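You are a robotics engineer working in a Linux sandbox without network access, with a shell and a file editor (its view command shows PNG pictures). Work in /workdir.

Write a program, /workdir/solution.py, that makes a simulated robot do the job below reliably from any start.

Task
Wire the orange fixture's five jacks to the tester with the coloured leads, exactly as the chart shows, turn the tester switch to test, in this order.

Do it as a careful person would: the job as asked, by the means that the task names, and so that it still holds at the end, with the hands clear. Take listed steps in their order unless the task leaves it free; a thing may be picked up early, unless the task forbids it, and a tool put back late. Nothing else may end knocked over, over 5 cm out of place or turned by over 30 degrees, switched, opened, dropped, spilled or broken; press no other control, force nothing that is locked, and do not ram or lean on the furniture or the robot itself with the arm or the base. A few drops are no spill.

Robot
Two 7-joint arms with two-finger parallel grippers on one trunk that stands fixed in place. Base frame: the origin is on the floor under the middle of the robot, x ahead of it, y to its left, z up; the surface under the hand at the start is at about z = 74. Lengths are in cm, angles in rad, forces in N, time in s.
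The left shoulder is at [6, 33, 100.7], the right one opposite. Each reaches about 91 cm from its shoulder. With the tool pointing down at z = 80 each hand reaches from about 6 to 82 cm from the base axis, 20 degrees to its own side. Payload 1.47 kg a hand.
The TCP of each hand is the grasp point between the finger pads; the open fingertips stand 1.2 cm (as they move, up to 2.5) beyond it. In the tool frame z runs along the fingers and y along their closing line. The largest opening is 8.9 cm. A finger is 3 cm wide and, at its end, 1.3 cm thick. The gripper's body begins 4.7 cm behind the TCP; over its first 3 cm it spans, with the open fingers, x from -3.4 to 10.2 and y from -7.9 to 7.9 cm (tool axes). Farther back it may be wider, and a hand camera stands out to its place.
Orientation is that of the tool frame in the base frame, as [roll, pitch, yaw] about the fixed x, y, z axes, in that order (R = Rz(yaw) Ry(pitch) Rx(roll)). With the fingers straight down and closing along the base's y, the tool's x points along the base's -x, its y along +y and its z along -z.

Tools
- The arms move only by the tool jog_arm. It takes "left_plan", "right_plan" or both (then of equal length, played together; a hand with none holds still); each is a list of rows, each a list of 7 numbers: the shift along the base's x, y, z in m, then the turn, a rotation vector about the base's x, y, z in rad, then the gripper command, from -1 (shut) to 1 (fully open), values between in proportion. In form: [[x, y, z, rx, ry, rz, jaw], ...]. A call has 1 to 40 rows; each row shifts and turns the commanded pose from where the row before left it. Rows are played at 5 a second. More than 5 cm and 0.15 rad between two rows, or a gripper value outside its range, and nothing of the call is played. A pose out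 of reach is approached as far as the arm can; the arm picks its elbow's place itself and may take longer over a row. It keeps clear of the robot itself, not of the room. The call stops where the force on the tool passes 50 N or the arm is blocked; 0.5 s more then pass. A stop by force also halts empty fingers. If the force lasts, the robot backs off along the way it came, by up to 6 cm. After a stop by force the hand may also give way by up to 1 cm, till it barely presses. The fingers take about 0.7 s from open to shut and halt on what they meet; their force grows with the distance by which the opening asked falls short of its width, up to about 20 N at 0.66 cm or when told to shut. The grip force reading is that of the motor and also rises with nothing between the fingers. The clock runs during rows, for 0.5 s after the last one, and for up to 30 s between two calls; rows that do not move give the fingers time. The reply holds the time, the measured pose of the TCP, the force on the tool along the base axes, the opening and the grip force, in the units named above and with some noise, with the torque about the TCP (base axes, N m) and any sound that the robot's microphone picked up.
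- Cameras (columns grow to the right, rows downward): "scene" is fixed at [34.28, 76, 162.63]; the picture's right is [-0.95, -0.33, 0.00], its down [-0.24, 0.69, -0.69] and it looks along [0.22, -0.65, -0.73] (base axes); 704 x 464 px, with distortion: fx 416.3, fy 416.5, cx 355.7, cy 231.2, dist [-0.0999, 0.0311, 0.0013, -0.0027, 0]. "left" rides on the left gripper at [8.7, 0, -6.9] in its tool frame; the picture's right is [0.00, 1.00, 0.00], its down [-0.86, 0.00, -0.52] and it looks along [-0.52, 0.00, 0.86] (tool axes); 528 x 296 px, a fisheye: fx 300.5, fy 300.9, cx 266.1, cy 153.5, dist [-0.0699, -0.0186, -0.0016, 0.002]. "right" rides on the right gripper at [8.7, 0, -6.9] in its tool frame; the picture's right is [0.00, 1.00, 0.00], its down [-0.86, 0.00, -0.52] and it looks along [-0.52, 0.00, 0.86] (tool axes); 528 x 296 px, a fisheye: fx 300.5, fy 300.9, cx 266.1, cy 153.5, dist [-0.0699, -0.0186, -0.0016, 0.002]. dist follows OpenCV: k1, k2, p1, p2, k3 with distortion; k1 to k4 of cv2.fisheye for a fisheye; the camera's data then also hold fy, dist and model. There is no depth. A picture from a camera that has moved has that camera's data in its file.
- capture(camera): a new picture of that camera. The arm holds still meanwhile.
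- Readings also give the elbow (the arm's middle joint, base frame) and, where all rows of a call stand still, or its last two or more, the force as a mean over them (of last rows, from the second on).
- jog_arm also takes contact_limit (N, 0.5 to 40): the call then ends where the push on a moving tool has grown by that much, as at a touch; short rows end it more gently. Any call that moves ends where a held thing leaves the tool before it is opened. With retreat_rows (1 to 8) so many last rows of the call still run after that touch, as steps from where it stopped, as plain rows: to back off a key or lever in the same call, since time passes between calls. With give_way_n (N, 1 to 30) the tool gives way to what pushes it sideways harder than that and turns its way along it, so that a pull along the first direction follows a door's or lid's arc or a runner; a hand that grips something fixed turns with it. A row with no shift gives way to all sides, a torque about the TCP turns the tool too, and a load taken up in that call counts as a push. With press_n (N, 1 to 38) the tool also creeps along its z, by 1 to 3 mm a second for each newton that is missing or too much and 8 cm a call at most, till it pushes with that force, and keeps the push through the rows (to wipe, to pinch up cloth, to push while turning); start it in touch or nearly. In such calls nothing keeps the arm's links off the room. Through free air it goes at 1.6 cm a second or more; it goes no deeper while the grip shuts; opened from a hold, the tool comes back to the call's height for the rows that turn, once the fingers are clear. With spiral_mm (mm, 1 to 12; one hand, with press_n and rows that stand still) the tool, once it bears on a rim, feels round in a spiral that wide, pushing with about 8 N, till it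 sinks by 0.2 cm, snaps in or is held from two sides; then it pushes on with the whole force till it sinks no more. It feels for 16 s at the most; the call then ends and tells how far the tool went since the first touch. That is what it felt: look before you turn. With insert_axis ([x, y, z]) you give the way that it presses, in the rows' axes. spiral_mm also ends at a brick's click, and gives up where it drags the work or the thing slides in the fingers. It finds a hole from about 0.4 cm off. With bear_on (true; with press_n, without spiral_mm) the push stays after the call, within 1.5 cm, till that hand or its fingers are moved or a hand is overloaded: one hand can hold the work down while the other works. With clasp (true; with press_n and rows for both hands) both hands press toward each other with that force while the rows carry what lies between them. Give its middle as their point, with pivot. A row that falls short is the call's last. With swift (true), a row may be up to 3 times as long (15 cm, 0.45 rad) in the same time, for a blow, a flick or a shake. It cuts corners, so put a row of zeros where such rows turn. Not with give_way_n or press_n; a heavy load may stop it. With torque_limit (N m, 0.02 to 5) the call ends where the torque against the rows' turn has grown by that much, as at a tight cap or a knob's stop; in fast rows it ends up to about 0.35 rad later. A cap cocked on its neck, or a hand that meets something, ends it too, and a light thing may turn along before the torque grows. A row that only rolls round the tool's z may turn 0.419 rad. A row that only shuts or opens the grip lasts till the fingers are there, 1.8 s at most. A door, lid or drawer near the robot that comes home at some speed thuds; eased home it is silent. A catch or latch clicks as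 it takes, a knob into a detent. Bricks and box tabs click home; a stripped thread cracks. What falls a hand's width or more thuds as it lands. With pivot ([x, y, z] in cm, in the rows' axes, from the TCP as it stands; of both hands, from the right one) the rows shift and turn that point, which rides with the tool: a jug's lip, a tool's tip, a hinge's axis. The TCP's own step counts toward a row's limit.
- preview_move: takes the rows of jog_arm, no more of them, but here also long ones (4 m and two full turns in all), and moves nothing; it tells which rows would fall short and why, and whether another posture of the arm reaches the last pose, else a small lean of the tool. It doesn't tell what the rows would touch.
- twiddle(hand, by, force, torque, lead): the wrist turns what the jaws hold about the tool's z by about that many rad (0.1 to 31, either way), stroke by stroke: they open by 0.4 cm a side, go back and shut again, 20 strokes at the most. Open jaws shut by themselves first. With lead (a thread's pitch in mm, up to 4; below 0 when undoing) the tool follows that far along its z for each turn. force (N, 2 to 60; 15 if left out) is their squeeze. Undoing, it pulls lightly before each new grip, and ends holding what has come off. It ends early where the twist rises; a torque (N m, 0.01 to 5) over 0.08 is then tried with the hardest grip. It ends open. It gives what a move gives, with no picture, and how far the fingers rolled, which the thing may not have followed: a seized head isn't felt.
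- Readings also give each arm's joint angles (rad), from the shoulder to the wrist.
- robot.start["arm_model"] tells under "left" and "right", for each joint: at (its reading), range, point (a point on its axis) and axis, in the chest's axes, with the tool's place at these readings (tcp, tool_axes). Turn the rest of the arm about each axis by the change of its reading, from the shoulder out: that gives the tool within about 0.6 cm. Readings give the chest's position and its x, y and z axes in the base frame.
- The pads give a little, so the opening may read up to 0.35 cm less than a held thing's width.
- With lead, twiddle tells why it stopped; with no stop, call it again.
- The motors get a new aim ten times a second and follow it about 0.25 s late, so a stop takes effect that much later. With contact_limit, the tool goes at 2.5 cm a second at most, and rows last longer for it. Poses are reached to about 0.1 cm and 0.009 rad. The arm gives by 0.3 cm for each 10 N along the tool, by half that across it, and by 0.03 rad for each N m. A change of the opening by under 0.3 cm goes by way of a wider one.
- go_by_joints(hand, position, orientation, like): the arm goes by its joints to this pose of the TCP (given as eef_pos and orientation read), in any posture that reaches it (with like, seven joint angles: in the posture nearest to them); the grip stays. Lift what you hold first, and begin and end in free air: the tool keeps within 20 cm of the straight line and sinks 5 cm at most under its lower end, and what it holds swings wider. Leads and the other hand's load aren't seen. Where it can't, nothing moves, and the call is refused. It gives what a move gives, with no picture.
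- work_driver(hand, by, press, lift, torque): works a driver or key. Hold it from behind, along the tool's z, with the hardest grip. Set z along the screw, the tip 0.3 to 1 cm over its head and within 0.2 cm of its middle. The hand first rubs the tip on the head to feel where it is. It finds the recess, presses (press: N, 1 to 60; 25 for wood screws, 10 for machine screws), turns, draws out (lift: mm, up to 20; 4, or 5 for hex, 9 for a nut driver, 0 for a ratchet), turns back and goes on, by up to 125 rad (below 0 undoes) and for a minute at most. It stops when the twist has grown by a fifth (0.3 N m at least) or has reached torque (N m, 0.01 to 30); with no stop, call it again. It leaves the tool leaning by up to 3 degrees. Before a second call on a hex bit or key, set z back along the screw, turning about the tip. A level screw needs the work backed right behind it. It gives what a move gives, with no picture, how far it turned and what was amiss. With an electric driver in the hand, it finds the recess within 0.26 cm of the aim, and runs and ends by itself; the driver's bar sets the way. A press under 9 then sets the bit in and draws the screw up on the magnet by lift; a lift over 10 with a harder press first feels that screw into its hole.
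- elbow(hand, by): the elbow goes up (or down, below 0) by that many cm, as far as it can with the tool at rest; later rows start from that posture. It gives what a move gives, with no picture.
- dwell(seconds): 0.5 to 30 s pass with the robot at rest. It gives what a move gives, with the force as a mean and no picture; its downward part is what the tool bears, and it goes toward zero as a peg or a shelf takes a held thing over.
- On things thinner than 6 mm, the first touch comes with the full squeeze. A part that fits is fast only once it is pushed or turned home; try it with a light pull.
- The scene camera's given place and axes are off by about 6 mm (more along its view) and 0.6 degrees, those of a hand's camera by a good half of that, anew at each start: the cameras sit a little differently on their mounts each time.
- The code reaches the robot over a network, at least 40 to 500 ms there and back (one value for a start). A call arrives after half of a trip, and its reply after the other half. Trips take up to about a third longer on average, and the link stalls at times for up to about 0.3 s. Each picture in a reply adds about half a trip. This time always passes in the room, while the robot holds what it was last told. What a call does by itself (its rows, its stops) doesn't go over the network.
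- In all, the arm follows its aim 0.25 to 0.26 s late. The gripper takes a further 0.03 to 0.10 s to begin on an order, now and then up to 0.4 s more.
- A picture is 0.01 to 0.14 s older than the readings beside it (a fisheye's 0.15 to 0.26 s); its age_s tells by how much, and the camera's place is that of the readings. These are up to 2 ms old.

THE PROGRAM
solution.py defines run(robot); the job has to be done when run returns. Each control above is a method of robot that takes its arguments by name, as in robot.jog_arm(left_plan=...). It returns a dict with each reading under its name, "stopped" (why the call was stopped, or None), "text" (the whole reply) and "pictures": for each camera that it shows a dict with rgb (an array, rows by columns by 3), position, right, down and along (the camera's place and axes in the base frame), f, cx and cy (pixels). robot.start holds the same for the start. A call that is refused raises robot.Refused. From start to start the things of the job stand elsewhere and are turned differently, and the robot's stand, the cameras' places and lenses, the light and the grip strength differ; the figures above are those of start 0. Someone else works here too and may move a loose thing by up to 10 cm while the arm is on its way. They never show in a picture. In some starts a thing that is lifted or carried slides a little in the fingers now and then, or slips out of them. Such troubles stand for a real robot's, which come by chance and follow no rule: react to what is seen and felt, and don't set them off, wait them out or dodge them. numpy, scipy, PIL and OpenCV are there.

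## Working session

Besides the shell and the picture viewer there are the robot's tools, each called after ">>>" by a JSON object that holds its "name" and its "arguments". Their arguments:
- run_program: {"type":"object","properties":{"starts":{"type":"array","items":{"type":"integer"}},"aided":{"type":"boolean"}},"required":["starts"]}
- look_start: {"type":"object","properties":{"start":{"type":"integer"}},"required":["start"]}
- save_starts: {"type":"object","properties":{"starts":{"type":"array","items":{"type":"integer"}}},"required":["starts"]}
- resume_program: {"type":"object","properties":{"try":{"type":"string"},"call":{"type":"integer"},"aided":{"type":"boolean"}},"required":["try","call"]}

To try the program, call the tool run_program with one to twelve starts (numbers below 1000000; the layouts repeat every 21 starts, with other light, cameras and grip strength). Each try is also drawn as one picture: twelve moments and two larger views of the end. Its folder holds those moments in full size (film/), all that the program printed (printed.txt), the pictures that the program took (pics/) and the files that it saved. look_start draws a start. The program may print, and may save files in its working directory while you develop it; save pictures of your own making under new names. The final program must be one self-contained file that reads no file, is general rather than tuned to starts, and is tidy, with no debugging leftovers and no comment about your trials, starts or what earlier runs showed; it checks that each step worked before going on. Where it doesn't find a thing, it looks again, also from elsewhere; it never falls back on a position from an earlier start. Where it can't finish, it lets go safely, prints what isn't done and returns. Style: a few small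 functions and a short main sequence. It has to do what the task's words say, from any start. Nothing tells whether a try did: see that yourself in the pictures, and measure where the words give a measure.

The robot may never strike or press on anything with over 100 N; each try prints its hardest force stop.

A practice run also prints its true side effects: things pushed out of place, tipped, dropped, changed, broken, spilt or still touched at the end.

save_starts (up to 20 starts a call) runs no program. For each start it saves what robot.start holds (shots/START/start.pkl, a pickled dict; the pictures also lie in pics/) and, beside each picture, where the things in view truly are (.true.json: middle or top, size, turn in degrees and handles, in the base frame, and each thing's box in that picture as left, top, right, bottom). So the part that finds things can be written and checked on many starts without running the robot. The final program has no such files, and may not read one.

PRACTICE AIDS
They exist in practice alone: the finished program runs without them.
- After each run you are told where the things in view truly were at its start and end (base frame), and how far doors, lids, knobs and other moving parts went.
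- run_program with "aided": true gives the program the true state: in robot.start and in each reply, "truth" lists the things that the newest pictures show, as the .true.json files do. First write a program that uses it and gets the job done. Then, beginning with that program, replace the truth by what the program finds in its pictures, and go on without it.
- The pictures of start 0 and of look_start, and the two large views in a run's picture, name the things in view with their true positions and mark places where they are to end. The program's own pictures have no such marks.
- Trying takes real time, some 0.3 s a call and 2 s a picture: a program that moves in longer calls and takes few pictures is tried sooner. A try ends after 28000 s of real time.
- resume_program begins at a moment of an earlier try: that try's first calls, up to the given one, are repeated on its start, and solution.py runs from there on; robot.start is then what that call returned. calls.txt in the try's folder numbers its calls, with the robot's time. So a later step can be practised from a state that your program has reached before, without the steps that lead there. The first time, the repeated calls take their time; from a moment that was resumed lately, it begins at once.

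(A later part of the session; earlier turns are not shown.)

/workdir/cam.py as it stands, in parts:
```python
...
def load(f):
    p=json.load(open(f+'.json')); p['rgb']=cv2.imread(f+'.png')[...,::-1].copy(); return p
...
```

View /workdir/v/a.png

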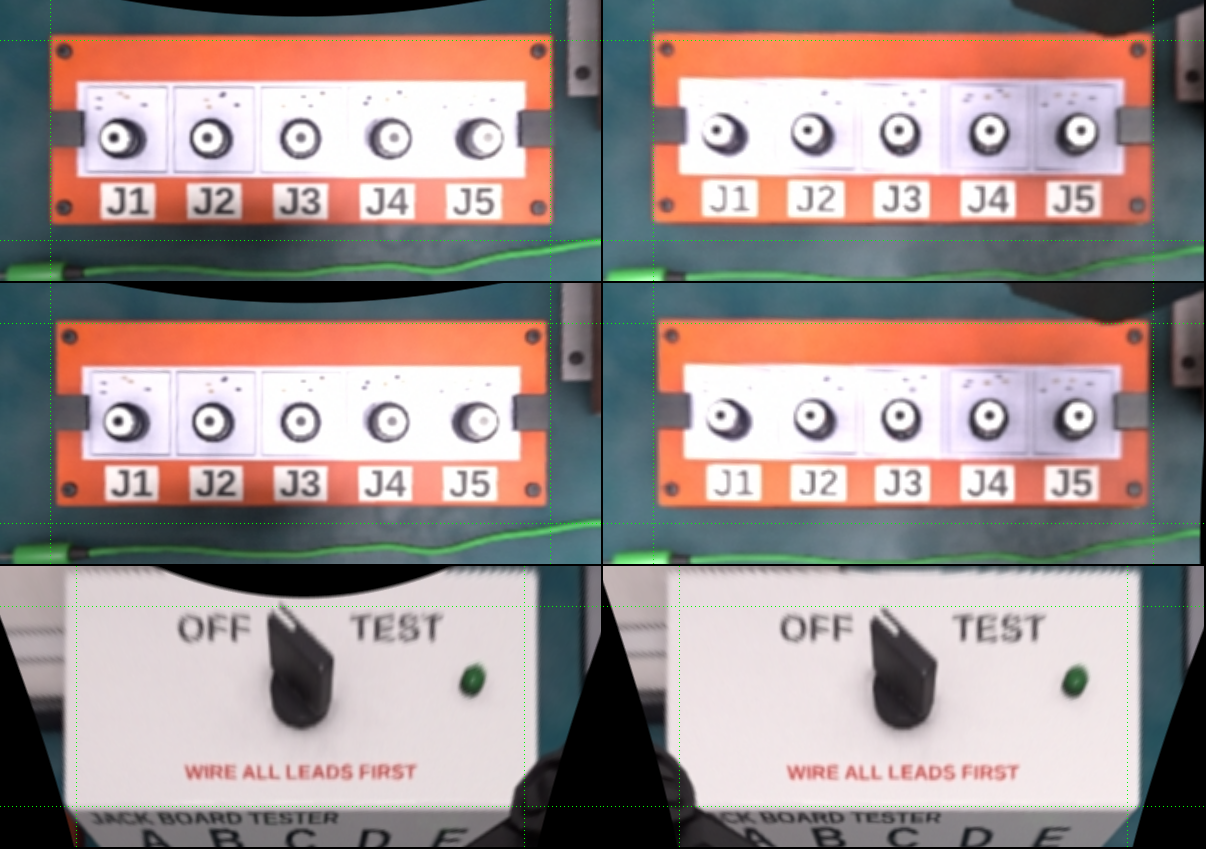

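```bash
cd /workdir && ls && cat build.sh && cat dev.py && cat src/a_head.py src/b_view.py
```

```text
ba.py
base.py
build.sh
cam.py
dev.py
e1.py
e2.py
e3.py
e4.py
e5.py
e6.py
e7.py
e8.py
kin.py
lab.py
mont.py
pics
rows.pkl
runs
shots
show.py
solution.py
src
start0
t1.py
t10.py
t11.py
t2.py
t3.py
t4.py
t5.py
t6.py
t7.py
t8.py
t9.py
v
x1.py
#!/bin/sh
cd /workdir; cat src/*.py dev.py > solution.py; python3 -c "import solution" && rm -f dbg.txt && wc -l solution.py


# ---- development only
import pickle
np.set_printoptions(precision=2, suppress=True, linewidth=170)
LOG=[]
DBG=open('dbg.txt','w',buffering=1)
def dbg(*a): print(*a,file=DBG)
_note=Hand.note
def note(s,r):
    _note(s,r); h=s.name
    dbg('   .',h[0],r['time'],s.reading('eef_pos'),'y%.0f t%.0f'%(s.yaw,s.tilt),'F',s.reading('wrist_force'),'w',r[h+'_width'],'q',s.reading('joint angles'),(r['stopped'] or '')[:90]); return r
Hand.note=note
def keep(tag,h,v,**k):
    LOG.append(dict(tag=tag,hand=h.name,picture=v.picture,mount=h.mount.copy(),pos=h.where(),turn=h.turn,truth=h.reply.get('truth'),**k))
def dump(): pickle.dump(LOG,open('log.pkl','wb'))
"""Wire the fixture to the tester as the chart shows, then turn the tester's switch to TEST.

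Lengths are in cm and angles in degrees. A hand's attitude is a yaw (the bearing of its camera
side) and a tilt (how far the fingers lean from straight down toward that side).
"""
import cv2
import numpy as np
from scipy.optimize import least_squares, linear_sum_assignment
from scipy.spatial.transform import Rotation

AHEAD, LEFT, UP = np.eye(3)
BENCH = 74.0
CAMERA = np.array([8.68, 0.0, -6.95])   # the hand camera, in the tool frame
HEEL = np.array([-1.5, 0.0, 2.52])      # the fingertips' edge away from the camera
TIPS = np.array([0.0, 0.0, 2.52])       # the middle of the fingertips
FULL_OPENING = 8.88
RADIUS, BARREL, PIN = 0.6, 2.8, 1.4     # a plug's radius, and the lengths of its barrel and pin
# Boxes round the middle jack, as their lowest and highest corners (back, left, up)
FIXTURE_SHAPE = [((-4.9, -12.5, -6), (5, 12.5, -1.8)), ((-1, -9.4, -6), (1, 9.4, 0))]
TESTER_SHAPE = [((0, -11.2, -6), (10.5, 11.2, 4.7))]
# The outline of the narrowly opened hand in the tool frame: (places along x, half width, z)
HAND_SHAPE = [((-1.5, 1.5), 2.3, 2.52), ((-1.5, 1.5), 2.7, 0), ((-2, 2), 5.2, -1), ((-3.4, 3, 10.2), 5.4, -4.7),
              ((-4, 3, 11), 5.4, -9)]
LETTERS = "ABCDE"
COLOURS = ("red", "yellow", "green", "blue", "white")
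HUES = {"red": (-4, 12), "orange": (21, 12), "yellow": (52, 18), "green": (125, 28), "blue": (223, 13)}


class Trouble(Exception):
    """A step did not work."""


def bearing(angle):
    return np.array([np.cos(np.radians(angle)), np.sin(np.radians(angle)), 0.0])


def angle_of(vector):
    return np.degrees(np.arctan2(vector[1], vector[0]))


def wrap(angle, around=0.0):
    return around + (angle - around + 180) % 360 - 180


def attitude(yaw, tilt):
    return Rotation.from_euler("xyz", [180, -tilt, yaw], degrees=True).as_matrix()


# ---------------------------------------------------------------- cameras and arms

class View:
    """A hand camera's picture, placed with the correction found for the camera's mount."""

    def __init__(self, picture, mount=np.zeros(6)):
        self.picture = picture
        given = np.array([picture["right"], picture["down"], picture["along"]], float)
        self.position = np.array(picture["position"], float) + mount[:3] @ given
        self.axes = Rotation.from_rotvec(mount[3:]).as_matrix().T @ given

    def project(self, points):
        p = self.picture
        x, y, z = np.moveaxis((points - self.position) @ self.axes.T, -1, 0)
        radius = np.maximum(np.hypot(x, y), 1e-9)
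        theta = np.minimum(np.arctan2(radius, z), 1.4)
        scale = theta * np.polyval([*p["dist"][::-1], 1.0], theta ** 2) / radius
        return np.stack([p["cx"] + p["f"] * x * scale, p["cy"] + p["fy"] * y * scale], -1)

    def sample(self, points):
        """The colours seen at a grid of points; black outside the picture."""
        pixels = self.project(points).astype(np.float32)
        rgb = np.asarray(self.picture["rgb"], np.float32)
        return cv2.remap(rgb, pixels[..., 0], pixels[..., 1], cv2.INTER_LINEAR)


def grid(centre, first, second, half_first, half_second, step):
    """Points on a plane: rows go along the first direction, columns along the second."""
    a, b = (np.arange(-round(h / step), round(h / step) + 1) * step for h in (half_first, half_second))
    return centre + a[:, None, None] * first + b[None, :, None] * second


class Hand:
    """One arm with its gripper and camera. Its yaw counts whole turns, as the wrist does."""

    def __init__(self, robot, name, yaw):
        self.robot, self.name, self.yaw = robot, name, yaw
        self.opening = FULL_OPENING
        self.mount = np.zeros(6)
        self.offset = np.zeros(3)   # from the arm's readings to the place that its camera reports
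        self.note(robot.start)

    def note(self, reply):
        self.reply = reply
        roll, pitch, yaw = self.reading("orientation")
        self.turn = Rotation.from_euler("xyz", [roll, pitch, yaw]).as_matrix()
        self.yaw, self.tilt = wrap(np.degrees(yaw), self.yaw), -np.degrees(pitch)
        return reply

    def reading(self, what):
        return np.array(self.reply[f"{self.name}_{what}"])

    def where(self, point=np.zeros(3)):
        """Where a point of the tool frame is now."""
        return self.reading("eef_pos") + self.offset + self.turn @ point

    def jog(self, steps, **options):
        jaw = float(np.clip(2 * self.opening / FULL_OPENING - 1, -1, 1))
        rows = [[float(v) for v in step] + [jaw] for step in steps]
        return self.note(self.robot.jog_arm(**{f"{self.name}_plan": rows}, **options))

    def move(self, goal, yaw=None, tilt=None, point=np.zeros(3), pace=3.5, **options):
        """Take a point of the tool straight to the goal; tells whether the way was free."""
        start, angles = self.where(point), np.array([self.yaw, self.tilt])
        change = np.array([self.yaw if yaw is None else yaw, self.tilt if tilt is None else tilt]) - angles
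        way = np.linalg.norm(goal - start) + np.radians(np.hypot(*change)) * np.linalg.norm(point)
        count = int(np.ceil(max(way / pace, np.hypot(*change) / 7, 1)))
        steps, place, turn = [], self.where(), self.turn
        for part in np.arange(1, count + 1) / count:
            next_turn = attitude(*(angles + part * change))
            next_place = start + part * (goal - start) - next_turn @ point
            steps.append([*(next_place - place) / 100, *Rotation.from_matrix(next_turn @ turn.T).as_rotvec()])
            place, turn = next_place, next_turn
        for first in range(0, count, 20):
            if self.jog(steps[first:first + 20], **options)["stopped"]:
                return False
        return True

    def grip(self, opening):
        self.opening = opening
        self.jog([[0] * 6] * 2)

    def look(self):
        picture = self.robot.capture(camera=self.name)["pictures"][self.name]
        self.offset += 0.5 * (np.array(picture["position"]) - self.where(CAMERA))
        return View(picture, self.mount)

    def look_from(self, place, yaw, tilt):
        self.move(place, yaw, tilt, CAMERA)
        self.note(self.robot.dwell(seconds=0.5))
        return self.look()
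```

```bash
cd /workdir && cat src/c_jacks.py src/d_chart.py src/e_plugs.py
```

```text
# ---------------------------------------------------------------- finding the jacks

def blur(image, sigma):
    return cv2.GaussianBlur(np.asarray(image, np.float32), (0, 0), sigma)


def shifted(image, offset):
    """The image as seen from so many rows and columns farther on."""
    return cv2.warpAffine(image, np.float32([[1, 0, -offset[1]], [0, 1, -offset[0]]]), image.shape[1::-1])


def peak(scores):
    return np.unravel_index(np.argmax(scores), scores.shape)


class Row:
    """Five jacks, counted from the robot's left. They face up (fixture) or toward the robot (tester)."""

    def __init__(self, upright, middle, yaw, pitch=4.2):
        self.upright, self.middle, self.yaw, self.pitch = upright, np.array(middle), yaw, pitch
        self.back, self.left = bearing(yaw), bearing(yaw + 90)
        self.inward = -UP if upright else self.back
        self.jacks = self.middle + np.outer(2 - np.arange(5), self.left) * pitch

    def covers(self, points, margin=0.0):
        """Which points lie in the fixture or the tester, or within the margin of it."""
        local = (points - self.middle) @ np.array([self.back, self.left, UP]).T
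        return np.any([np.all((local > np.array(low) - margin) & (local < np.array(high) + margin), -1)
                       for low, high in (FIXTURE_SHAPE if self.upright else TESTER_SHAPE)], 0)


def find_row(view, upright):
    """Five dark spots with five labels beside them, on orange or not; None if there are none."""
    step = 0.2
    below = np.array([*view.position[:2], BENCH + 3.5])
    points = grid(below + 26 * AHEAD, AHEAD, LEFT, 24, 40, step)
    rgb = view.sample(points)
    hue, saturation, value = cv2.split(cv2.cvtColor(rgb, cv2.COLOR_RGB2HSV))
    orange = blur((hue > 7) & (hue < 34) & (saturation > 0.5) & (value > 70), 1.5 / step)
    spots = blur(np.log(value + 15), 1.1 / step) - blur(np.log(value + 15), 0.45 / step)
    best, row = 0.35, None
    for yaw in range(-40, 41, 2):
        back, pitch = bearing(yaw) / step, bearing(yaw + 90) * 4.2 / step
        rows = (np.min([shifted(spots, k * pitch) for k in range(-2, 3)], 0)
                - np.max([shifted(spots, (k + 0.5) * pitch) for k in range(-2, 2)], 0))
        labels = np.max([shifted(rows, (-d if upright else d) * back) for d in np.arange(2, 4.5, 0.25)], 0)
        rim = np.mean([shifted(orange, k * pitch + 3.5 * back) for k in range(-2, 3)], 0)
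        scores = (rows + 0.5 * np.minimum(rows, labels)) * ((rim > 0.15) == upright)
        if scores.max() > best:
            best, row = scores.max(), Row(upright, points[peak(scores)] + (1.5 * bearing(yaw) + 0.8 * UP if upright else 0.3 * UP), yaw)
    return row


def spot_jacks(view, row, reach):
    """Where the view shows each empty jack, and how well it matches (0 to 1)."""
    step = 0.025
    half, radius = (0.4, 0.22) if row.upright else (1.1, 0.87)
    across = np.cross(row.inward, row.left)
    pattern = blur(np.linalg.norm(grid(0, across, row.left, half, half, step), axis=-1) > radius, 0.08 / step)
    scores = [cv2.matchTemplate(view.sample(grid(jack, across, row.left, half + reach, half + reach, step)).min(-1),
                                pattern, cv2.TM_CCOEFF_NORMED) for jack in row.jacks]
    offsets = grid(0, across, row.left, reach, reach, step)
    common = offsets[peak(blur(np.sum(np.maximum(scores, 0) ** 3, 0), 0.12 / step))]
    near = np.linalg.norm(offsets - common, axis=-1) < 0.35
    return row.jacks + [offsets[peak(s * near)] for s in scores], np.array([np.max(s * near) for s in scores])


def fit_row(pictures, row):
    """The row and the camera's mount that agree best with all pictures; None if too few agree."""
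    def unpack(x):
        return Row(row.upright, x[6:9], x[9], x[10]), [View(picture, x[:6]) for picture in pictures]

    def misses(x):
        fitted, views = unpack(x)
        pixels = np.array([view.project(fitted.jacks) for view in views])
        return np.r_[(pixels - seen)[good].ravel() / 0.3, x[:3] / 0.3, x[3:6] / 0.006, (x[10] - 4.2) / 0.1]

    x = np.r_[np.zeros(6), row.middle, row.yaw, row.pitch]
    for reach in (1.8, 1.0, 0.4):
        fitted, views = unpack(x)
        spots = [spot_jacks(view, fitted, reach) for view in views]
        seen = np.array([view.project(places) for view, (places, _) in zip(views, spots)])
        good = np.array([matches > 0.7 for _, matches in spots])
        x = least_squares(misses, x, loss="cauchy" if reach < 1.5 else "soft_l1").x
    fitted, views = unpack(x)
    good &= np.linalg.norm([view.project(fitted.jacks) for view in views] - seen, axis=-1) < 1.0
    return (fitted, x[:6]) if np.sum(good.sum(1) >= 3) >= 4 else None


# ---------------------------------------------------------------- reading the chart

def tinted(rgb, colour, saturation=0.35):
    """Where the picture has this hue."""
    hue, strength, value = cv2.split(cv2.cvtColor(np.float32(rgb), cv2.COLOR_RGB2HSV))
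    middle, spread = HUES[colour]
    return (np.abs(wrap(hue - middle)) < spread) & (strength > saturation) & (value > 60)


def patches(mask, least):
    """The (column, row) pixels of each connected patch, the largest first."""
    count, labels, stats, _ = cv2.connectedComponentsWithStats(np.uint8(mask))
    large = sorted((k for k in range(1, count) if stats[k, 4] >= least), key=lambda k: -stats[k, 4])
    return [np.float32(np.argwhere(labels == k)[:, ::-1]) for k in large]


def stripe_ends(rgb, colour):
    """The left and right end of the chart's stripe of this colour, if it is seen."""
    for pixels in patches(cv2.morphologyEx(np.uint8(tinted(rgb, colour)), cv2.MORPH_OPEN, np.ones((5, 5))), 500):
        middle = pixels.mean(0)
        axis = np.linalg.svd(pixels - middle, full_matrices=False)[2][0]
        axis *= np.sign(axis[0])
        along = (pixels - middle) @ axis
        if np.ptp(along) ** 2 > 7 * len(pixels) and axis[0] > 0.8:
            return middle + np.outer(np.percentile(along, [0.5, 99.5]), axis)
    return None


def letter_scores(grey):
    """How well the dark mark in a box matches each of the tester's letters."""
    def trimmed(ink):
        x, y, width, height = cv2.boundingRect(patches(ink > 0.5, 0)[0])
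        return blur(cv2.resize(np.float32(ink[y:y + height, x:x + width]), (24, 32)), 1.5).ravel()

    paper, black = np.percentile(grey, [70, 2])
    if black > 0.75 * paper:
        return np.zeros(len(LETTERS))
    mark = trimmed(np.clip((paper - grey) / (paper - black), 0, 1))
    fonts = [cv2.putText(np.zeros((120, 120), np.uint8), letter, (20, 100), cv2.FONT_HERSHEY_SIMPLEX, 3.5, 1, 13)
             for letter in LETTERS]
    return np.array([np.corrcoef(mark, trimmed(font))[0, 1] for font in fonts])


def read_chart(view, fixture):
    """For each lead's colour, its jack on the fixture and on the tester; None if that isn't clear."""
    rise = np.cos(0.4) * UP + np.sin(0.4) * fixture.back
    rgb = view.sample(grid(fixture.middle + 14 * fixture.back + 9 * UP, -rise, -fixture.left, 20, 34, 0.1))
    ends = {colour: stripe_ends(rgb, colour) for colour in COLOURS if colour != "white"}
    if any(pair is None for pair in ends.values()):
        return None
    starts = np.array([left for left, _ in ends.values()])
    length = np.median([right - left for left, right in ends.values()], 0)
    boxes = [p.mean(0) for p in patches(cv2.erode(np.uint8(tinted(rgb, "orange")), np.ones((3, 3))), 400)]
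    boxes = sorted((b for b in boxes if np.linalg.norm(starts - 0.15 * length - b, axis=1).min()
                    < 0.3 * np.linalg.norm(length)), key=lambda b: b[1])
    if len(boxes) != 5:
        return None
    lines = {colour: int(np.argmin(np.linalg.norm(left - 0.15 * length - boxes, axis=1)))
             for colour, (left, _) in ends.items()}
    if len(set(lines.values())) != 4:
        return None
    layout = np.float32([(x, 40 * line + 26) for line in lines.values() for x in (0, 170)])
    to_picture, _ = cv2.findHomography(layout, np.float32(list(ends.values())).reshape(-1, 2), cv2.RANSAC, 4)
    if to_picture is None:
        return None
    sheet = cv2.warpPerspective(rgb.mean(-1), to_picture, (230, 200), flags=cv2.INTER_LINEAR | cv2.WARP_INVERSE_MAP)
    scores = np.array([letter_scores(sheet[40 * line + 4:40 * line + 36, 177:215]) for line in range(5)])
    letters = linear_sum_assignment(-scores)[1]
    if np.sum((scores.argmax(1) == letters) & (scores.max(1) > 0.75)) < 4:
        return None
    lines["white"] = (set(range(5)) - set(lines.values())).pop()
    return {colour: (line, int(letters[line])) for colour, line in lines.items()}


# ---------------------------------------------------------------- finding the plugs

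def disc(size):
    return cv2.getStructuringElement(cv2.MORPH_ELLIPSE, (size, size))


def lead_mask(rgb, colour):
    """Where a picture with 0.1 cm pixels shows a lead of this colour."""
    if colour == "white":
        strength = blur(rgb.min(-1), 0.7)
        ground = cv2.morphologyEx(strength, cv2.MORPH_OPEN, disc(21))
        likely = (strength > 0.8 * rgb.max(-1)) & (strength > 1.2 * ground + 20)
    else:
        likely = tinted(rgb, colour, 0.4 if colour == "blue" else 0.28)
        strength, ground = blur(np.ptp(rgb, axis=-1) * likely, 0.7), 0
    return np.uint8(likely & (2 * strength > ground + cv2.dilate(strength, disc(7))))


class Plug:
    """A loose plug: the middle of its barrel and the bearing of its pin."""

    def __init__(self, colour, middle, heading):
        self.colour, self.middle, self.heading = colour, middle, heading


class Survey:
    """What a view shows of the bench round a place: the leads, and where there is no room."""

    def __init__(self, view, rows, centre, half_depth, half_width):
        self.view = view
        self.points = grid(np.array([*centre[:2], BENCH + RADIUS]), AHEAD, LEFT, half_depth, half_width, 0.1)
        self.rgb = view.sample(self.points)
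        self.leads = {colour: lead_mask(self.rgb, colour) for colour in COLOURS}
        sight = (view.position - self.points) / (view.position[2] - BENCH)
        built = np.any([row.covers(self.points + h * sight) for row in rows for h in (0, 1.5, 3, 7.5)], 0)
        self.leads["white"][built] = 0
        ground = np.float32(cv2.medianBlur(np.uint8(self.rgb), 61))
        odd = np.abs(blur(self.rgb, 0.8) - ground).max(-1) > 15 + 0.35 * ground.mean(-1)
        self.taken = np.uint8(odd | built | tinted(self.rgb, "orange") | np.any(list(self.leads.values()), 0))

    def at(self, image, places):
        """The values of one of the survey's images at these places."""
        cells = np.rint((places - self.points[0, 0])[..., :2] / 0.1).astype(int)
        cells = np.clip(cells, 0, np.array(image.shape[:2]) - 1)
        return image[cells[..., 0], cells[..., 1]]

    def strip(self, image, place, heading, start, end, half_width):
        """An image's values on a strip that runs along a heading, from and to so far beyond a place."""
        along, across = bearing(heading), bearing(heading + 90)
        return self.at(image, grid(place + (start + end) / 2 * along, along, across, (end - start) / 2, half_width, 0.1))

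    def plugs(self, colour):
        """The barrels of this colour that have a black boot and a cable behind them."""
        mask, value, found = self.leads[colour], self.rgb.max(-1), []
        barrels = cv2.morphologyEx(cv2.morphologyEx(mask, cv2.MORPH_CLOSE, disc(3)), cv2.MORPH_OPEN, disc(7))
        for pixels in patches(barrels, 170):
            sides = cv2.minAreaRect(pixels)[1]
            if not (20 < max(sides) < 36 and 8.5 < min(sides) < 18):
                continue
            axis = np.linalg.svd(pixels - pixels.mean(0), full_matrices=False)[2][0]
            middle = self.points[0, 0] + 0.1 * np.array([*pixels.mean(0)[::-1], 0])
            boot = max(sides) / 20 + 0.25
            shade, heading = min((self.strip(value, middle, h, -boot - 0.5, -boot, 0.2).mean(), h)
                                 for h in (angle_of(axis[::-1]), angle_of(-axis[::-1])))
            cable = self.strip(mask, middle, heading, -boot - 3, -boot - 1, 0.8).any(1).mean()
            if shade < 0.55 * self.strip(value, middle, heading, -1, 1, 0.3).mean() and cable > 0.3:
                found.append(Plug(colour, middle, heading))
        return found
```

```bash
cd /workdir && cat src/f_handle.py src/h_main.py; cat lab.py show.py; ls runs
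```

```text
# ---------------------------------------------------------------- handling the plugs

NARROW = 2.0    # the opening with which the fingers go down round a plug


class Station:
    """A hand with the row of jacks that it serves, and the way it holds a plug for them."""

    def __init__(self, hand, row, rows):
        self.hand, self.row, self.rows = hand, row, rows
        self.side = 1 if row.upright else -1                            # its plugs lie to the left or right
        self.tilt, self.setback = (45, 0.85) if row.upright else (15, 1.9)  # of the heel, behind the barrel's middle
        self.plugging = (row.yaw + 150, self.tilt - 90) if row.upright else (row.yaw, self.tilt)

    def yaw_for(self, heading):
        return wrap(heading, -30 * self.side)


def strikes(rows, heel, yaw, tilt):
    """Whether the narrowly opened hand would meet the fixture or the tester."""
    outline = np.array([(x, side * y, z) for side in (-1, 0, 1) for xs, y, z in HAND_SHAPE for x in xs])
    points = heel + (outline - HEEL) @ attitude(yaw, tilt).T
    return any(row.covers(points, 0.2).any() for row in rows)


def crowding(survey, heel, heading):
    """How much of the ground on which the fingers would come down is taken (cm2)."""
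    sides = [heel + side * (NARROW / 2 + 0.7) * bearing(heading + 90) for side in (-1, 1)]
    return sum(survey.strip(survey.taken, place, heading, -0.6, 1.6, 0.7).sum() for place in sides) / 100


def heel_for(station, plug):
    return plug.middle - station.setback * bearing(plug.heading) - (RADIUS - 0.08) * UP


def hindrance(station, survey, plug):
    heel = heel_for(station, plug)
    return np.inf if strikes(station.rows, heel, plug.heading, station.tilt) else crowding(survey, heel, plug.heading)


def rise(hand, height):
    """Take the fingertips straight up to this height over the bench."""
    tips = hand.where(TIPS)
    if tips[2] < BENCH + height - 0.5:
        hand.move(np.array([*tips[:2], BENCH + height]), point=TIPS)


def survey_from(station, place, yaw, half_depth, half_width):
    """Look straight down from this place, with the fingers out of the way."""
    hand = station.hand
    rise(hand, 12)
    hand.opening = FULL_OPENING
    return Survey(hand.look_from(place, yaw, 31), station.rows, place, half_depth, half_width)


def pick(station, plug):
    """Take the plug by its barrel; gives the pin's tip and direction in the tool frame."""
    hand = station.hand
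    survey = survey_from(station, plug.middle + 25 * UP, station.yaw_for(plug.heading), 9, 9)
    keep('close',hand,survey.view,colour=plug.colour)
    seen = [p for p in survey.plugs(plug.colour) if np.linalg.norm(p.middle - plug.middle) < 4]
    if not seen or hindrance(station, survey, seen[0]) > 0.3:
        raise Trouble(f"the {plug.colour} plug is no longer free to take")
    plug = seen[0]
    heel, yaw = heel_for(station, plug), station.yaw_for(plug.heading)
    hand.opening = NARROW
    hand.move(heel + 9 * UP, yaw, station.tilt, HEEL)
    hand.move(heel + 2.5 * UP, yaw, station.tilt, HEEL, contact_limit=5)
    hand.move(heel, yaw, station.tilt, HEEL, pace=0.5, contact_limit=4)
    dbg('heel err',hand.where(HEEL)-heel)
    if hand.where(HEEL)[2] > heel[2] + 0.25:
        raise Trouble(f"the fingers did not get down beside the {plug.colour} plug")
    hand.grip(0)
    keep('held0',hand,hand.look(),colour=plug.colour)
    if not 1.05 < hand.reading("width") < 1.45:
        raise Trouble(f"the {plug.colour} plug is not in the fingers")
    axis = np.array([np.cos(np.radians(station.tilt)), 0, np.sin(np.radians(station.tilt))])
    tip = (plug.middle + (BARREL / 2 + PIN) * bearing(plug.heading) - hand.where()) @ hand.turn
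    return tip * [1, 0, 1], axis


def insert(station, colour, tip, index):
    """Carry the held plug to its jack and push it home."""
    hand, row = station.hand, station.row
    jack, (yaw, tilt) = row.jacks[index], station.plugging
    back = -hand.turn[:, 0] * [1, 1, 0]
    hand.move(hand.where(tip) + 2.5 * UP, point=tip)
    hand.move(hand.where(tip) + 7 * UP + 3 * back, point=tip)
    hand.move(jack - 4 * row.inward + (0 if row.upright else 4) * UP, yaw, tilt, tip, pace=2.5)
    hand.move(jack - 2 * row.inward, yaw, tilt, tip, contact_limit=8)
    hand.note(hand.robot.dwell(seconds=0.5))
    keep('held1',hand,hand.look(),colour=colour,tip=tip,jack=jack)
    hand.move(jack - 0.4 * row.inward, yaw, tilt, tip, contact_limit=5)
    dbg('before',hand.where(tip)-jack)
    r=hand.jog([[0] * 6] * 5, press_n=15, spiral_mm=5, insert_axis=row.inward.tolist())
    dbg('AFTER',hand.name,colour,hand.where(tip)-jack,r['time'],r['text'][:330])
    depth = (hand.where(tip) - jack) @ row.inward
    keep('held2',hand,hand.look(),colour=colour,tip=tip,jack=jack)
    if depth < PIN - 0.35:
        hand.move(jack - 3 * row.inward, point=tip)
        raise Trouble(f"the {colour} plug did not go in")
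    hand.grip(2.6)
    hand.move(hand.where() - 6 * hand.turn[:, 2])


# ---------------------------------------------------------------- the job

# Places for the camera (back, left, up from the middle jack), each with the hand's yaw and tilt
FIXTURE_VIEWS = [((-15, 0, 20), -180, -10), ((-6, -7, 27), -90, 15), ((-1, 0, 20), 0, 20), ((-6, -2, 27), 90, 35),
                 ((-8, 5, 15), 150, 0)]
TESTER_VIEWS = [((-17, 0, 14), 180, -20), ((-12, 8, 20), 140, 0), ((-14, 0, 23), 90, 30), ((-13, 0, 23), -90, 30),
                ((-12, -6, 20), -90, 10)]


def near(row, offset):
    return row.middle + np.array(offset) @ [row.back, row.left, UP]


def park(hand, side):
    rise(hand, 14)
    hand.move(np.array([40, 36 * side, BENCH + 29]), tilt=10)


def sight_row(hand, upright):
    side = 1 if upright else -1
    for x, y in ((36, 4 + 18 * side), (42, 4 + 30 * side), (42, 4 + 8 * side), (30, 4 + 22 * side)):
        row = find_row(hand.look_from(np.array([x, y, BENCH + 38]), -180 * side, -10), upright)
        if row:
            return row
    raise Trouble(f"the {'fixture' if upright else 'tester'} is not to be seen")


def measure_row(hand, row):
    pictures = [hand.look_from(near(row, offset), row.yaw + yaw, tilt).picture
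                for offset, yaw, tilt in (FIXTURE_VIEWS if row.upright else TESTER_VIEWS)]
    row, hand.mount = fit_row(pictures, row)
    dbg('ROW',row.middle,row.yaw,hand.mount)
    return row


def wire(station, jacks):
    hand, row = station.hand, station.row
    todo = sorted(jacks, key=lambda colour: -station.side * jacks[colour])
    for _ in range(7):
        if not todo: break
        survey = survey_from(station, near(row, (-14, 13 if row.upright else -6, 34)), row.yaw + 90 * station.side, 18, 22)
        keep('survey',hand,survey.view)
        plugs = [max(found, key=lambda p: station.side * p.middle[1]) for found in map(survey.plugs, todo) if found]
        dbg('PLUGS',[(p.colour,p.middle[:2].round(1).tolist(),round(p.heading),round(hindrance(station, survey, p),2)) for p in plugs])
        free = [p for p in plugs if hindrance(station, survey, p) < 0.15]
        if not free:
            print('none free',todo); break
        plug = free[0]
        try:
            tip, axis = pick(station, plug)
            insert(station, plug.colour, tip, jacks[plug.colour])
            todo.remove(plug.colour)
        except Trouble as trouble:
            print(trouble)
            hand.grip(2.6)


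def run(robot):
    left, right = Hand(robot, "left", -180), Hand(robot, "right", 180)
    try:
        tester = sight_row(right, False)
        park(right, -1)
        fixture = sight_row(left, True)
        chart = read_chart(left.look_from(near(fixture, (-26, 0, 34)), -180, -38), fixture)
        fixture = measure_row(left, fixture)
        park(left, 1)
        tester = measure_row(right, tester)
        wire(Station(right, tester, [fixture, tester]), {colour: ends[1] for colour, ends in chart.items()})
        park(right, -1)
        wire(Station(left, fixture, [fixture, tester]), {colour: ends[0] for colour, ends in chart.items()})
        park(left, 1)
    finally:
        dump()
import glob,pickle,numpy as np,cv2
np.set_printoptions(precision=2,suppress=True,linewidth=170)
for f in sorted(glob.glob('/workdir/src/*.py')): exec(open(f).read())
RUNS=['runs/011_start4']+['runs/012_start%d'%i for i in (6,7,9,12,14,16,17,18)]
def log(run): return pickle.load(open(run+'/log.pkl','rb'))
def views(run,tag,hand=None,mount=np.zeros(6)): return [View(l['picture'],mount) for l in log(run) if l['tag']==tag and (hand is None or l['hand']==hand)]
def save(name,ims,cols=1,scale=1):
    ims=[np.clip(np.asarray(i,float),0,255).astype(np.uint8) for i in ims]
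    ims=[cv2.cvtColor(i,cv2.COLOR_GRAY2RGB) if i.ndim==2 else i for i in ims]
    H=max(i.shape[0] for i in ims); W=max(i.shape[1] for i in ims)
    ims=[np.pad(i,((0,H-i.shape[0]+2),(0,W-i.shape[1]+2),(0,0))) for i in ims]
    while len(ims)%cols: ims.append(np.zeros_like(ims[0]))
    im=np.vstack([np.hstack(ims[i:i+cols]) for i in range(0,len(ims),cols)])
    cv2.imwrite('/workdir/v/'+name+'.png',cv2.resize(im,None,fx=scale,fy=scale,interpolation=cv2.INTER_CUBIC if scale>1 else cv2.INTER_AREA)[...,::-1])
X,Y=np.eye(3)[:2]
from lab import *
import sys
run,tags=sys.argv[1],sys.argv[2].split(','); hand=sys.argv[3] if len(sys.argv)>3 and sys.argv[3]!='-' else None
sc=float(sys.argv[4]) if len(sys.argv)>4 else 0.75; sl=eval('np.s_[%s]'%sys.argv[5]) if len(sys.argv)>5 else np.s_[:]
ims=[]
for i,l in enumerate(log(run)):
    if l['tag'] in tags and hand in (None,l['hand']):
        im=np.ascontiguousarray(l['picture']['rgb']).copy(); cv2.putText(im,'%d %s %s'%(i,l['tag'],l.get('colour','')),(4,16),0,0.6,(255,255,0),2); ims.append(im)
save('a',ims[sl],max(1,int(3/sc)),sc)
003_start0
004_start0
004_start8
005_start0
006_start0
007_start0
008_start1
009_start2
010_start2
011_start4
012_start12
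012_start14
012_start16
012_start17
012_start18
012_start6
012_start7
012_start9
013_start6
014_start6
015_start6
016_start12
016_start14
016_start17
```

View /workdir/start0/pics/000_scene.png

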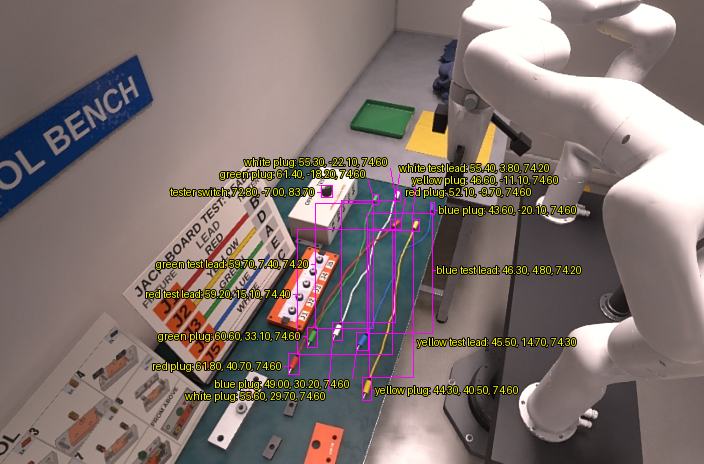

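```bash
cd /workdir && cat x1.py | head -80; ls runs/013_start6 runs/013_start6/film; ls shots; cat shots/0/*scene.true.json 2>/dev/null | head -c 2500
```

```text
def run(robot):
    R=Hand(robot,'right',180)
    T=[t for t in robot.start['truth'] if 'plug' in t['name'] and t['centre'][1]<5]
    t=max(T,key=lambda t:t['centre'][0]); c=t['name'].split()[0]; print(c,t['centre'])
    R.move(np.array([45,-15,104.]),0,20)
    def look(tag):
        R.opening=FULL_OPENING
        v=R.look_from(np.array([56,-8,104.]),0,25); keep(tag,R,v)
        r=robot.capture(camera='right'); P=[t for t in r['truth'] if t['name']==c+' plug' and t['centre'][1]<8]; print(tag,[(p['centre'],p['yaw']) for p in P]); 
        S=Survey(v,[],np.array([58,-8]),12,20); return S
    def drag(heel,top,d,tilt):
        R.opening=0
        R.move(heel*[1,1,0]+[-3,0,86],0,tilt,HEEL); R.move(heel*[1,1,0]+[0,0,77],0,tilt,HEEL,contact_limit=5)
        R.move(heel*[1,1,0]+[0,0,top-0.5],0,tilt,HEEL,pace=0.3,contact_limit=2); print('touch',R.where(HEEL))
        R.jog([[0]*6]*4+[[-d/1500,0,0,0,0,0]]*15,press_n=3,insert_axis=[0,0,-1]); print('end',R.where(HEEL),R.tilt,R.reading('wrist_force'),R.reply['stopped'])
        keep('d',R,R.look()); rise(R,12)
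    S=look('d'); p=max(S.plugs(c),key=lambda p:-p.middle[1])
    drag(np.array([min(p.middle[0]-0.3,67.6-3.3),p.middle[1],0]),75.0,5,12)
    S=look('d'); p=max(S.plugs(c),key=lambda p:-p.middle[1])
    y=p.middle[1]+7; col=S.points[:,0,0]; m=S.leads[c][:,int((y-S.points[0,0,1])/0.1)]; x=np.median(col[(m>0)&(col<66)]); print('cable',x,y)
    drag(np.array([x-0.4,y,0]),74.3,6,12)
    look('d'); dump()
runs/013_start6:
calls.txt
dbg.txt
film
film.png
log.pkl
pics
printed.txt
solution.py

runs/013_start6/film:
00_0s.png
01_18s.png
02_43s.png
03_63s.png
04_86s.png
05_112s.png
06_133s.png
07_168s.png
08_200s.png
09_237s.png
10_296s.png
11_344s.png
0
1
10
100
1000
11
12
13
14
15
16
17
18
19
2
20
21
22
25
3
39
4
42
5
6
7
8
9
```

```bash
cd /workdir && ls shots/0 shots/0/* | head -20; python3 - <<'E'
import json,glob
f=glob.glob('shots/0/**/*scene*.true.json',recursive=True)[0]
d=json.load(open(f)); print(type(d)); print(json.dumps(d)[:1800])
E
```

```text
shots/0/start.pkl

shots/0:
pics
start.pkl

shots/0/pics:
000_left.json
000_left.png
000_left.true.json
000_right.json
000_right.png
000_right.true.json
000_scene.json
000_scene.png
000_scene.true.json
<class 'dict'>
{"time_s": 0.0, "things": [{"name": "red test lead", "centre": [59.2, 15.1, 74.4], "corners": [[53.0, -7.4, 74.6], [53.0, -7.4, 74.6], [61.8, 38.3, 74.6], [61.8, 38.3, 74.6]], "top_z": 74.7, "box": [297, 229, 392, 354]}, {"name": "red plug", "centre": [61.8, 40.7, 74.6], "size": [1.2, 1.2, 5.2], "yaw": 0.0, "tilt": 90, "foot_top_z": [73.9, 75.3], "box": [288, 353, 299, 374]}, {"name": "red plug", "centre": [52.1, -9.7, 74.6], "size": [1.2, 1.2, 5.2], "yaw": 158.0, "tilt": 90, "foot_top_z": [73.9, 75.3], "box": [390, 219, 401, 229]}, {"name": "yellow test lead", "centre": [45.5, 14.7, 74.3], "corners": [[44.4, 38.1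, 74.6], [46.7, -8.7, 74.6], [46.7, -8.7, 74.6], [44.4, 38.1, 74.6]], "top_z": 74.6, "box": [369, 230, 413, 377]}, {"name": "yellow plug", "centre": [44.3, 40.5, 74.6], "size": [1.2, 1.2, 5.2], "yaw": -178.0, "tilt": 90, "foot_top_z": [73.9, 75.3], "box": [362, 377, 371, 400]}, {"name": "yellow plug", "centre": [46.6, -11.1, 74.6], "size": [1.2, 1.2, 5.2], "yaw": -5.0, "tilt": 90, "foot_top_z": [73.9, 75.4], "box": [412, 219, 419, 231]}, {"name": "green test lead", "centre": [59.7, 7.4, 74.2], "corners": [[60.5, 30.7, 74.6], [61.4, -15.8, 74.6], [61.4, -15.8, 74.6], [60.5, 30.7, 74.6]], "top_z": 74.6, "box": [315, 203, 373, 328]}, {"name": "green plug", "centre": [60.6, 33.1, 74.6], "size": [1.2, 1.2, 5.2], "yaw": -1.0, "tilt": 90, "foot_top_z": [73.9, 75.3], "box": [307, 327, 317, 347]}, {"name": "green plug", "centre": [61.4, -18.2, 74.6], "size": [1.2, 1.2, 5.2], "yaw": -179.0, "tilt": 90, "foot_top_z": [73.9, 75.3], "box": [372, 194, 378, 204]}, {"name": "blue test lead", "centre": [46.3, 4.8, 74.2], "corners": [[43.2, -17.8, 74.6], [43.2, -17.8, 74.6], [48.6, 27.9, 74.6], [48.6, 27.9, 74.6]], "top_z": 74.6, "box": [367, 213, 432, 333]}, {"name": "blue plug
```

```bash
cd /workdir && python3 show.py runs/013_start6 survey - 0.75 && cat runs/013_start6/dbg.txt | grep -v '^   \.' | cut -c1-260 | head -50
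```

```text
ROW [67.12 21.15 78.28] 0.0965828510097402 [-0.04  0.52  0.31  0.    0.   -0.  ]
ROW [67.73 -6.99 77.86] -0.15533262094955747 [-0.05  0.07 -0.11 -0.01 -0.    0.01]
PLUGS [('green', [62.2, -16.5], -89, inf), ('red', [52.5, -20.3], -90, np.float64(0.0)), ('white', [57.8, -12.2], -89, np.float64(0.0)), ('yellow', [50.9, -6.6], -88, np.float64(1.29)), ('blue', [49.0, -14.9], -88, np.float64(0.0))]
heel err [ 0.1   0.01 -0.04]
before [-0.43  0.06 -0.06]
AFTER right red [ 1.35  0.02 -0.22] 86.1 time: 86.1
left_eef_pos: [40.06, 35.81, 103.01]
left_orientation: [3.14, -0.176, 2.616]
left_wrist_force: [-0.2, -1.1, 0.3]
left_mean force: [0.18, -0.09, 0.13]
left_torque: [0.01, 0.0, -0.01]
left_width: 8.89
left_grip_force: 0.1
left_joint angles: [1.639, 0.948, -2.138, 2.133, 0.588, 1.684, 1.894]
left_elbow: [8.88, 10.58, 120
PLUGS [('green', [62.2, -16.5], -89, inf), ('white', [57.8, -12.2], -88, np.float64(0.0)), ('yellow', [50.9, -6.6], -88, np.float64(0.28)), ('blue', [49.0, -14.9], -88, np.float64(0.0))]
heel err [ 0.16 -0.05 -0.03]
before [-0.32 -0.04 -0.03]
AFTER right white [ 1.41 -0.   -0.25] 118.4 time: 118.4
left_eef_pos: [40.06, 35.81, 103.01]
left_orientation: [3.14, -0.176, 2.616]
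left_wrist_force: [0.5, -0.8, -0.1]
left_mean force: [0.05, 0.03, -0.05]
left_torque: [0.0, -0.02, 0.05]
left_width: 8.89
left_grip_force: 0.1
left_joint angles: [1.639, 0.949, -2.138, 2.133, 0.59, 1.686, 1.894]
left_elbow: [8.88, 10.58, 120
PLUGS [('green', [62.2, -16.6], -88, inf), ('yellow', [50.9, -6.6], -88, np.float64(0.32)), ('blue', [49.0, -14.9], -86, np.float64(0.0))]
heel err [0.03 0.04 0.03]
before [-0.34 -0.05 -0.04]
AFTER right blue [ 1.41 -0.   -0.32] 150.4 time: 150.4
left_eef_pos: [40.07, 35.81, 103.01]
left_orientation: [3.14, -0.176, 2.616]
left_wrist_force: [0.5, 0.8, 0.2]
left_mean force: [0.22, 0.04, 0.03]
left_torque: [-0.01, 0.01, 0.0]
left_width: 8.89
left_grip_force: 0.1
left_joint angles: [1.637, 0.949, -2.138, 2.133, 0.59, 1.686, 1.894]
left_elbow: [9.07, 10.31, 120.08
PLUGS [('yellow', [50.9, -6.6], -87, np.float64(0.0))]
heel err [ 0.02  0.11 -0.01]
before [-0.31 -0.03 -0.02]
AFTER right yellow [ 1.5   0.02 -0.28] 189.9 time: 189.9
left_eef_pos: [40.06, 35.81, 103.01]
left_orientation: [3.14, -0.176, 2.616]
left_wrist_force: [0.9, 0.1, -0.5]
left_mean force: [0.02, 0.07, 0.03]
left_torque: [0.01, 0.01, 0.01]
```

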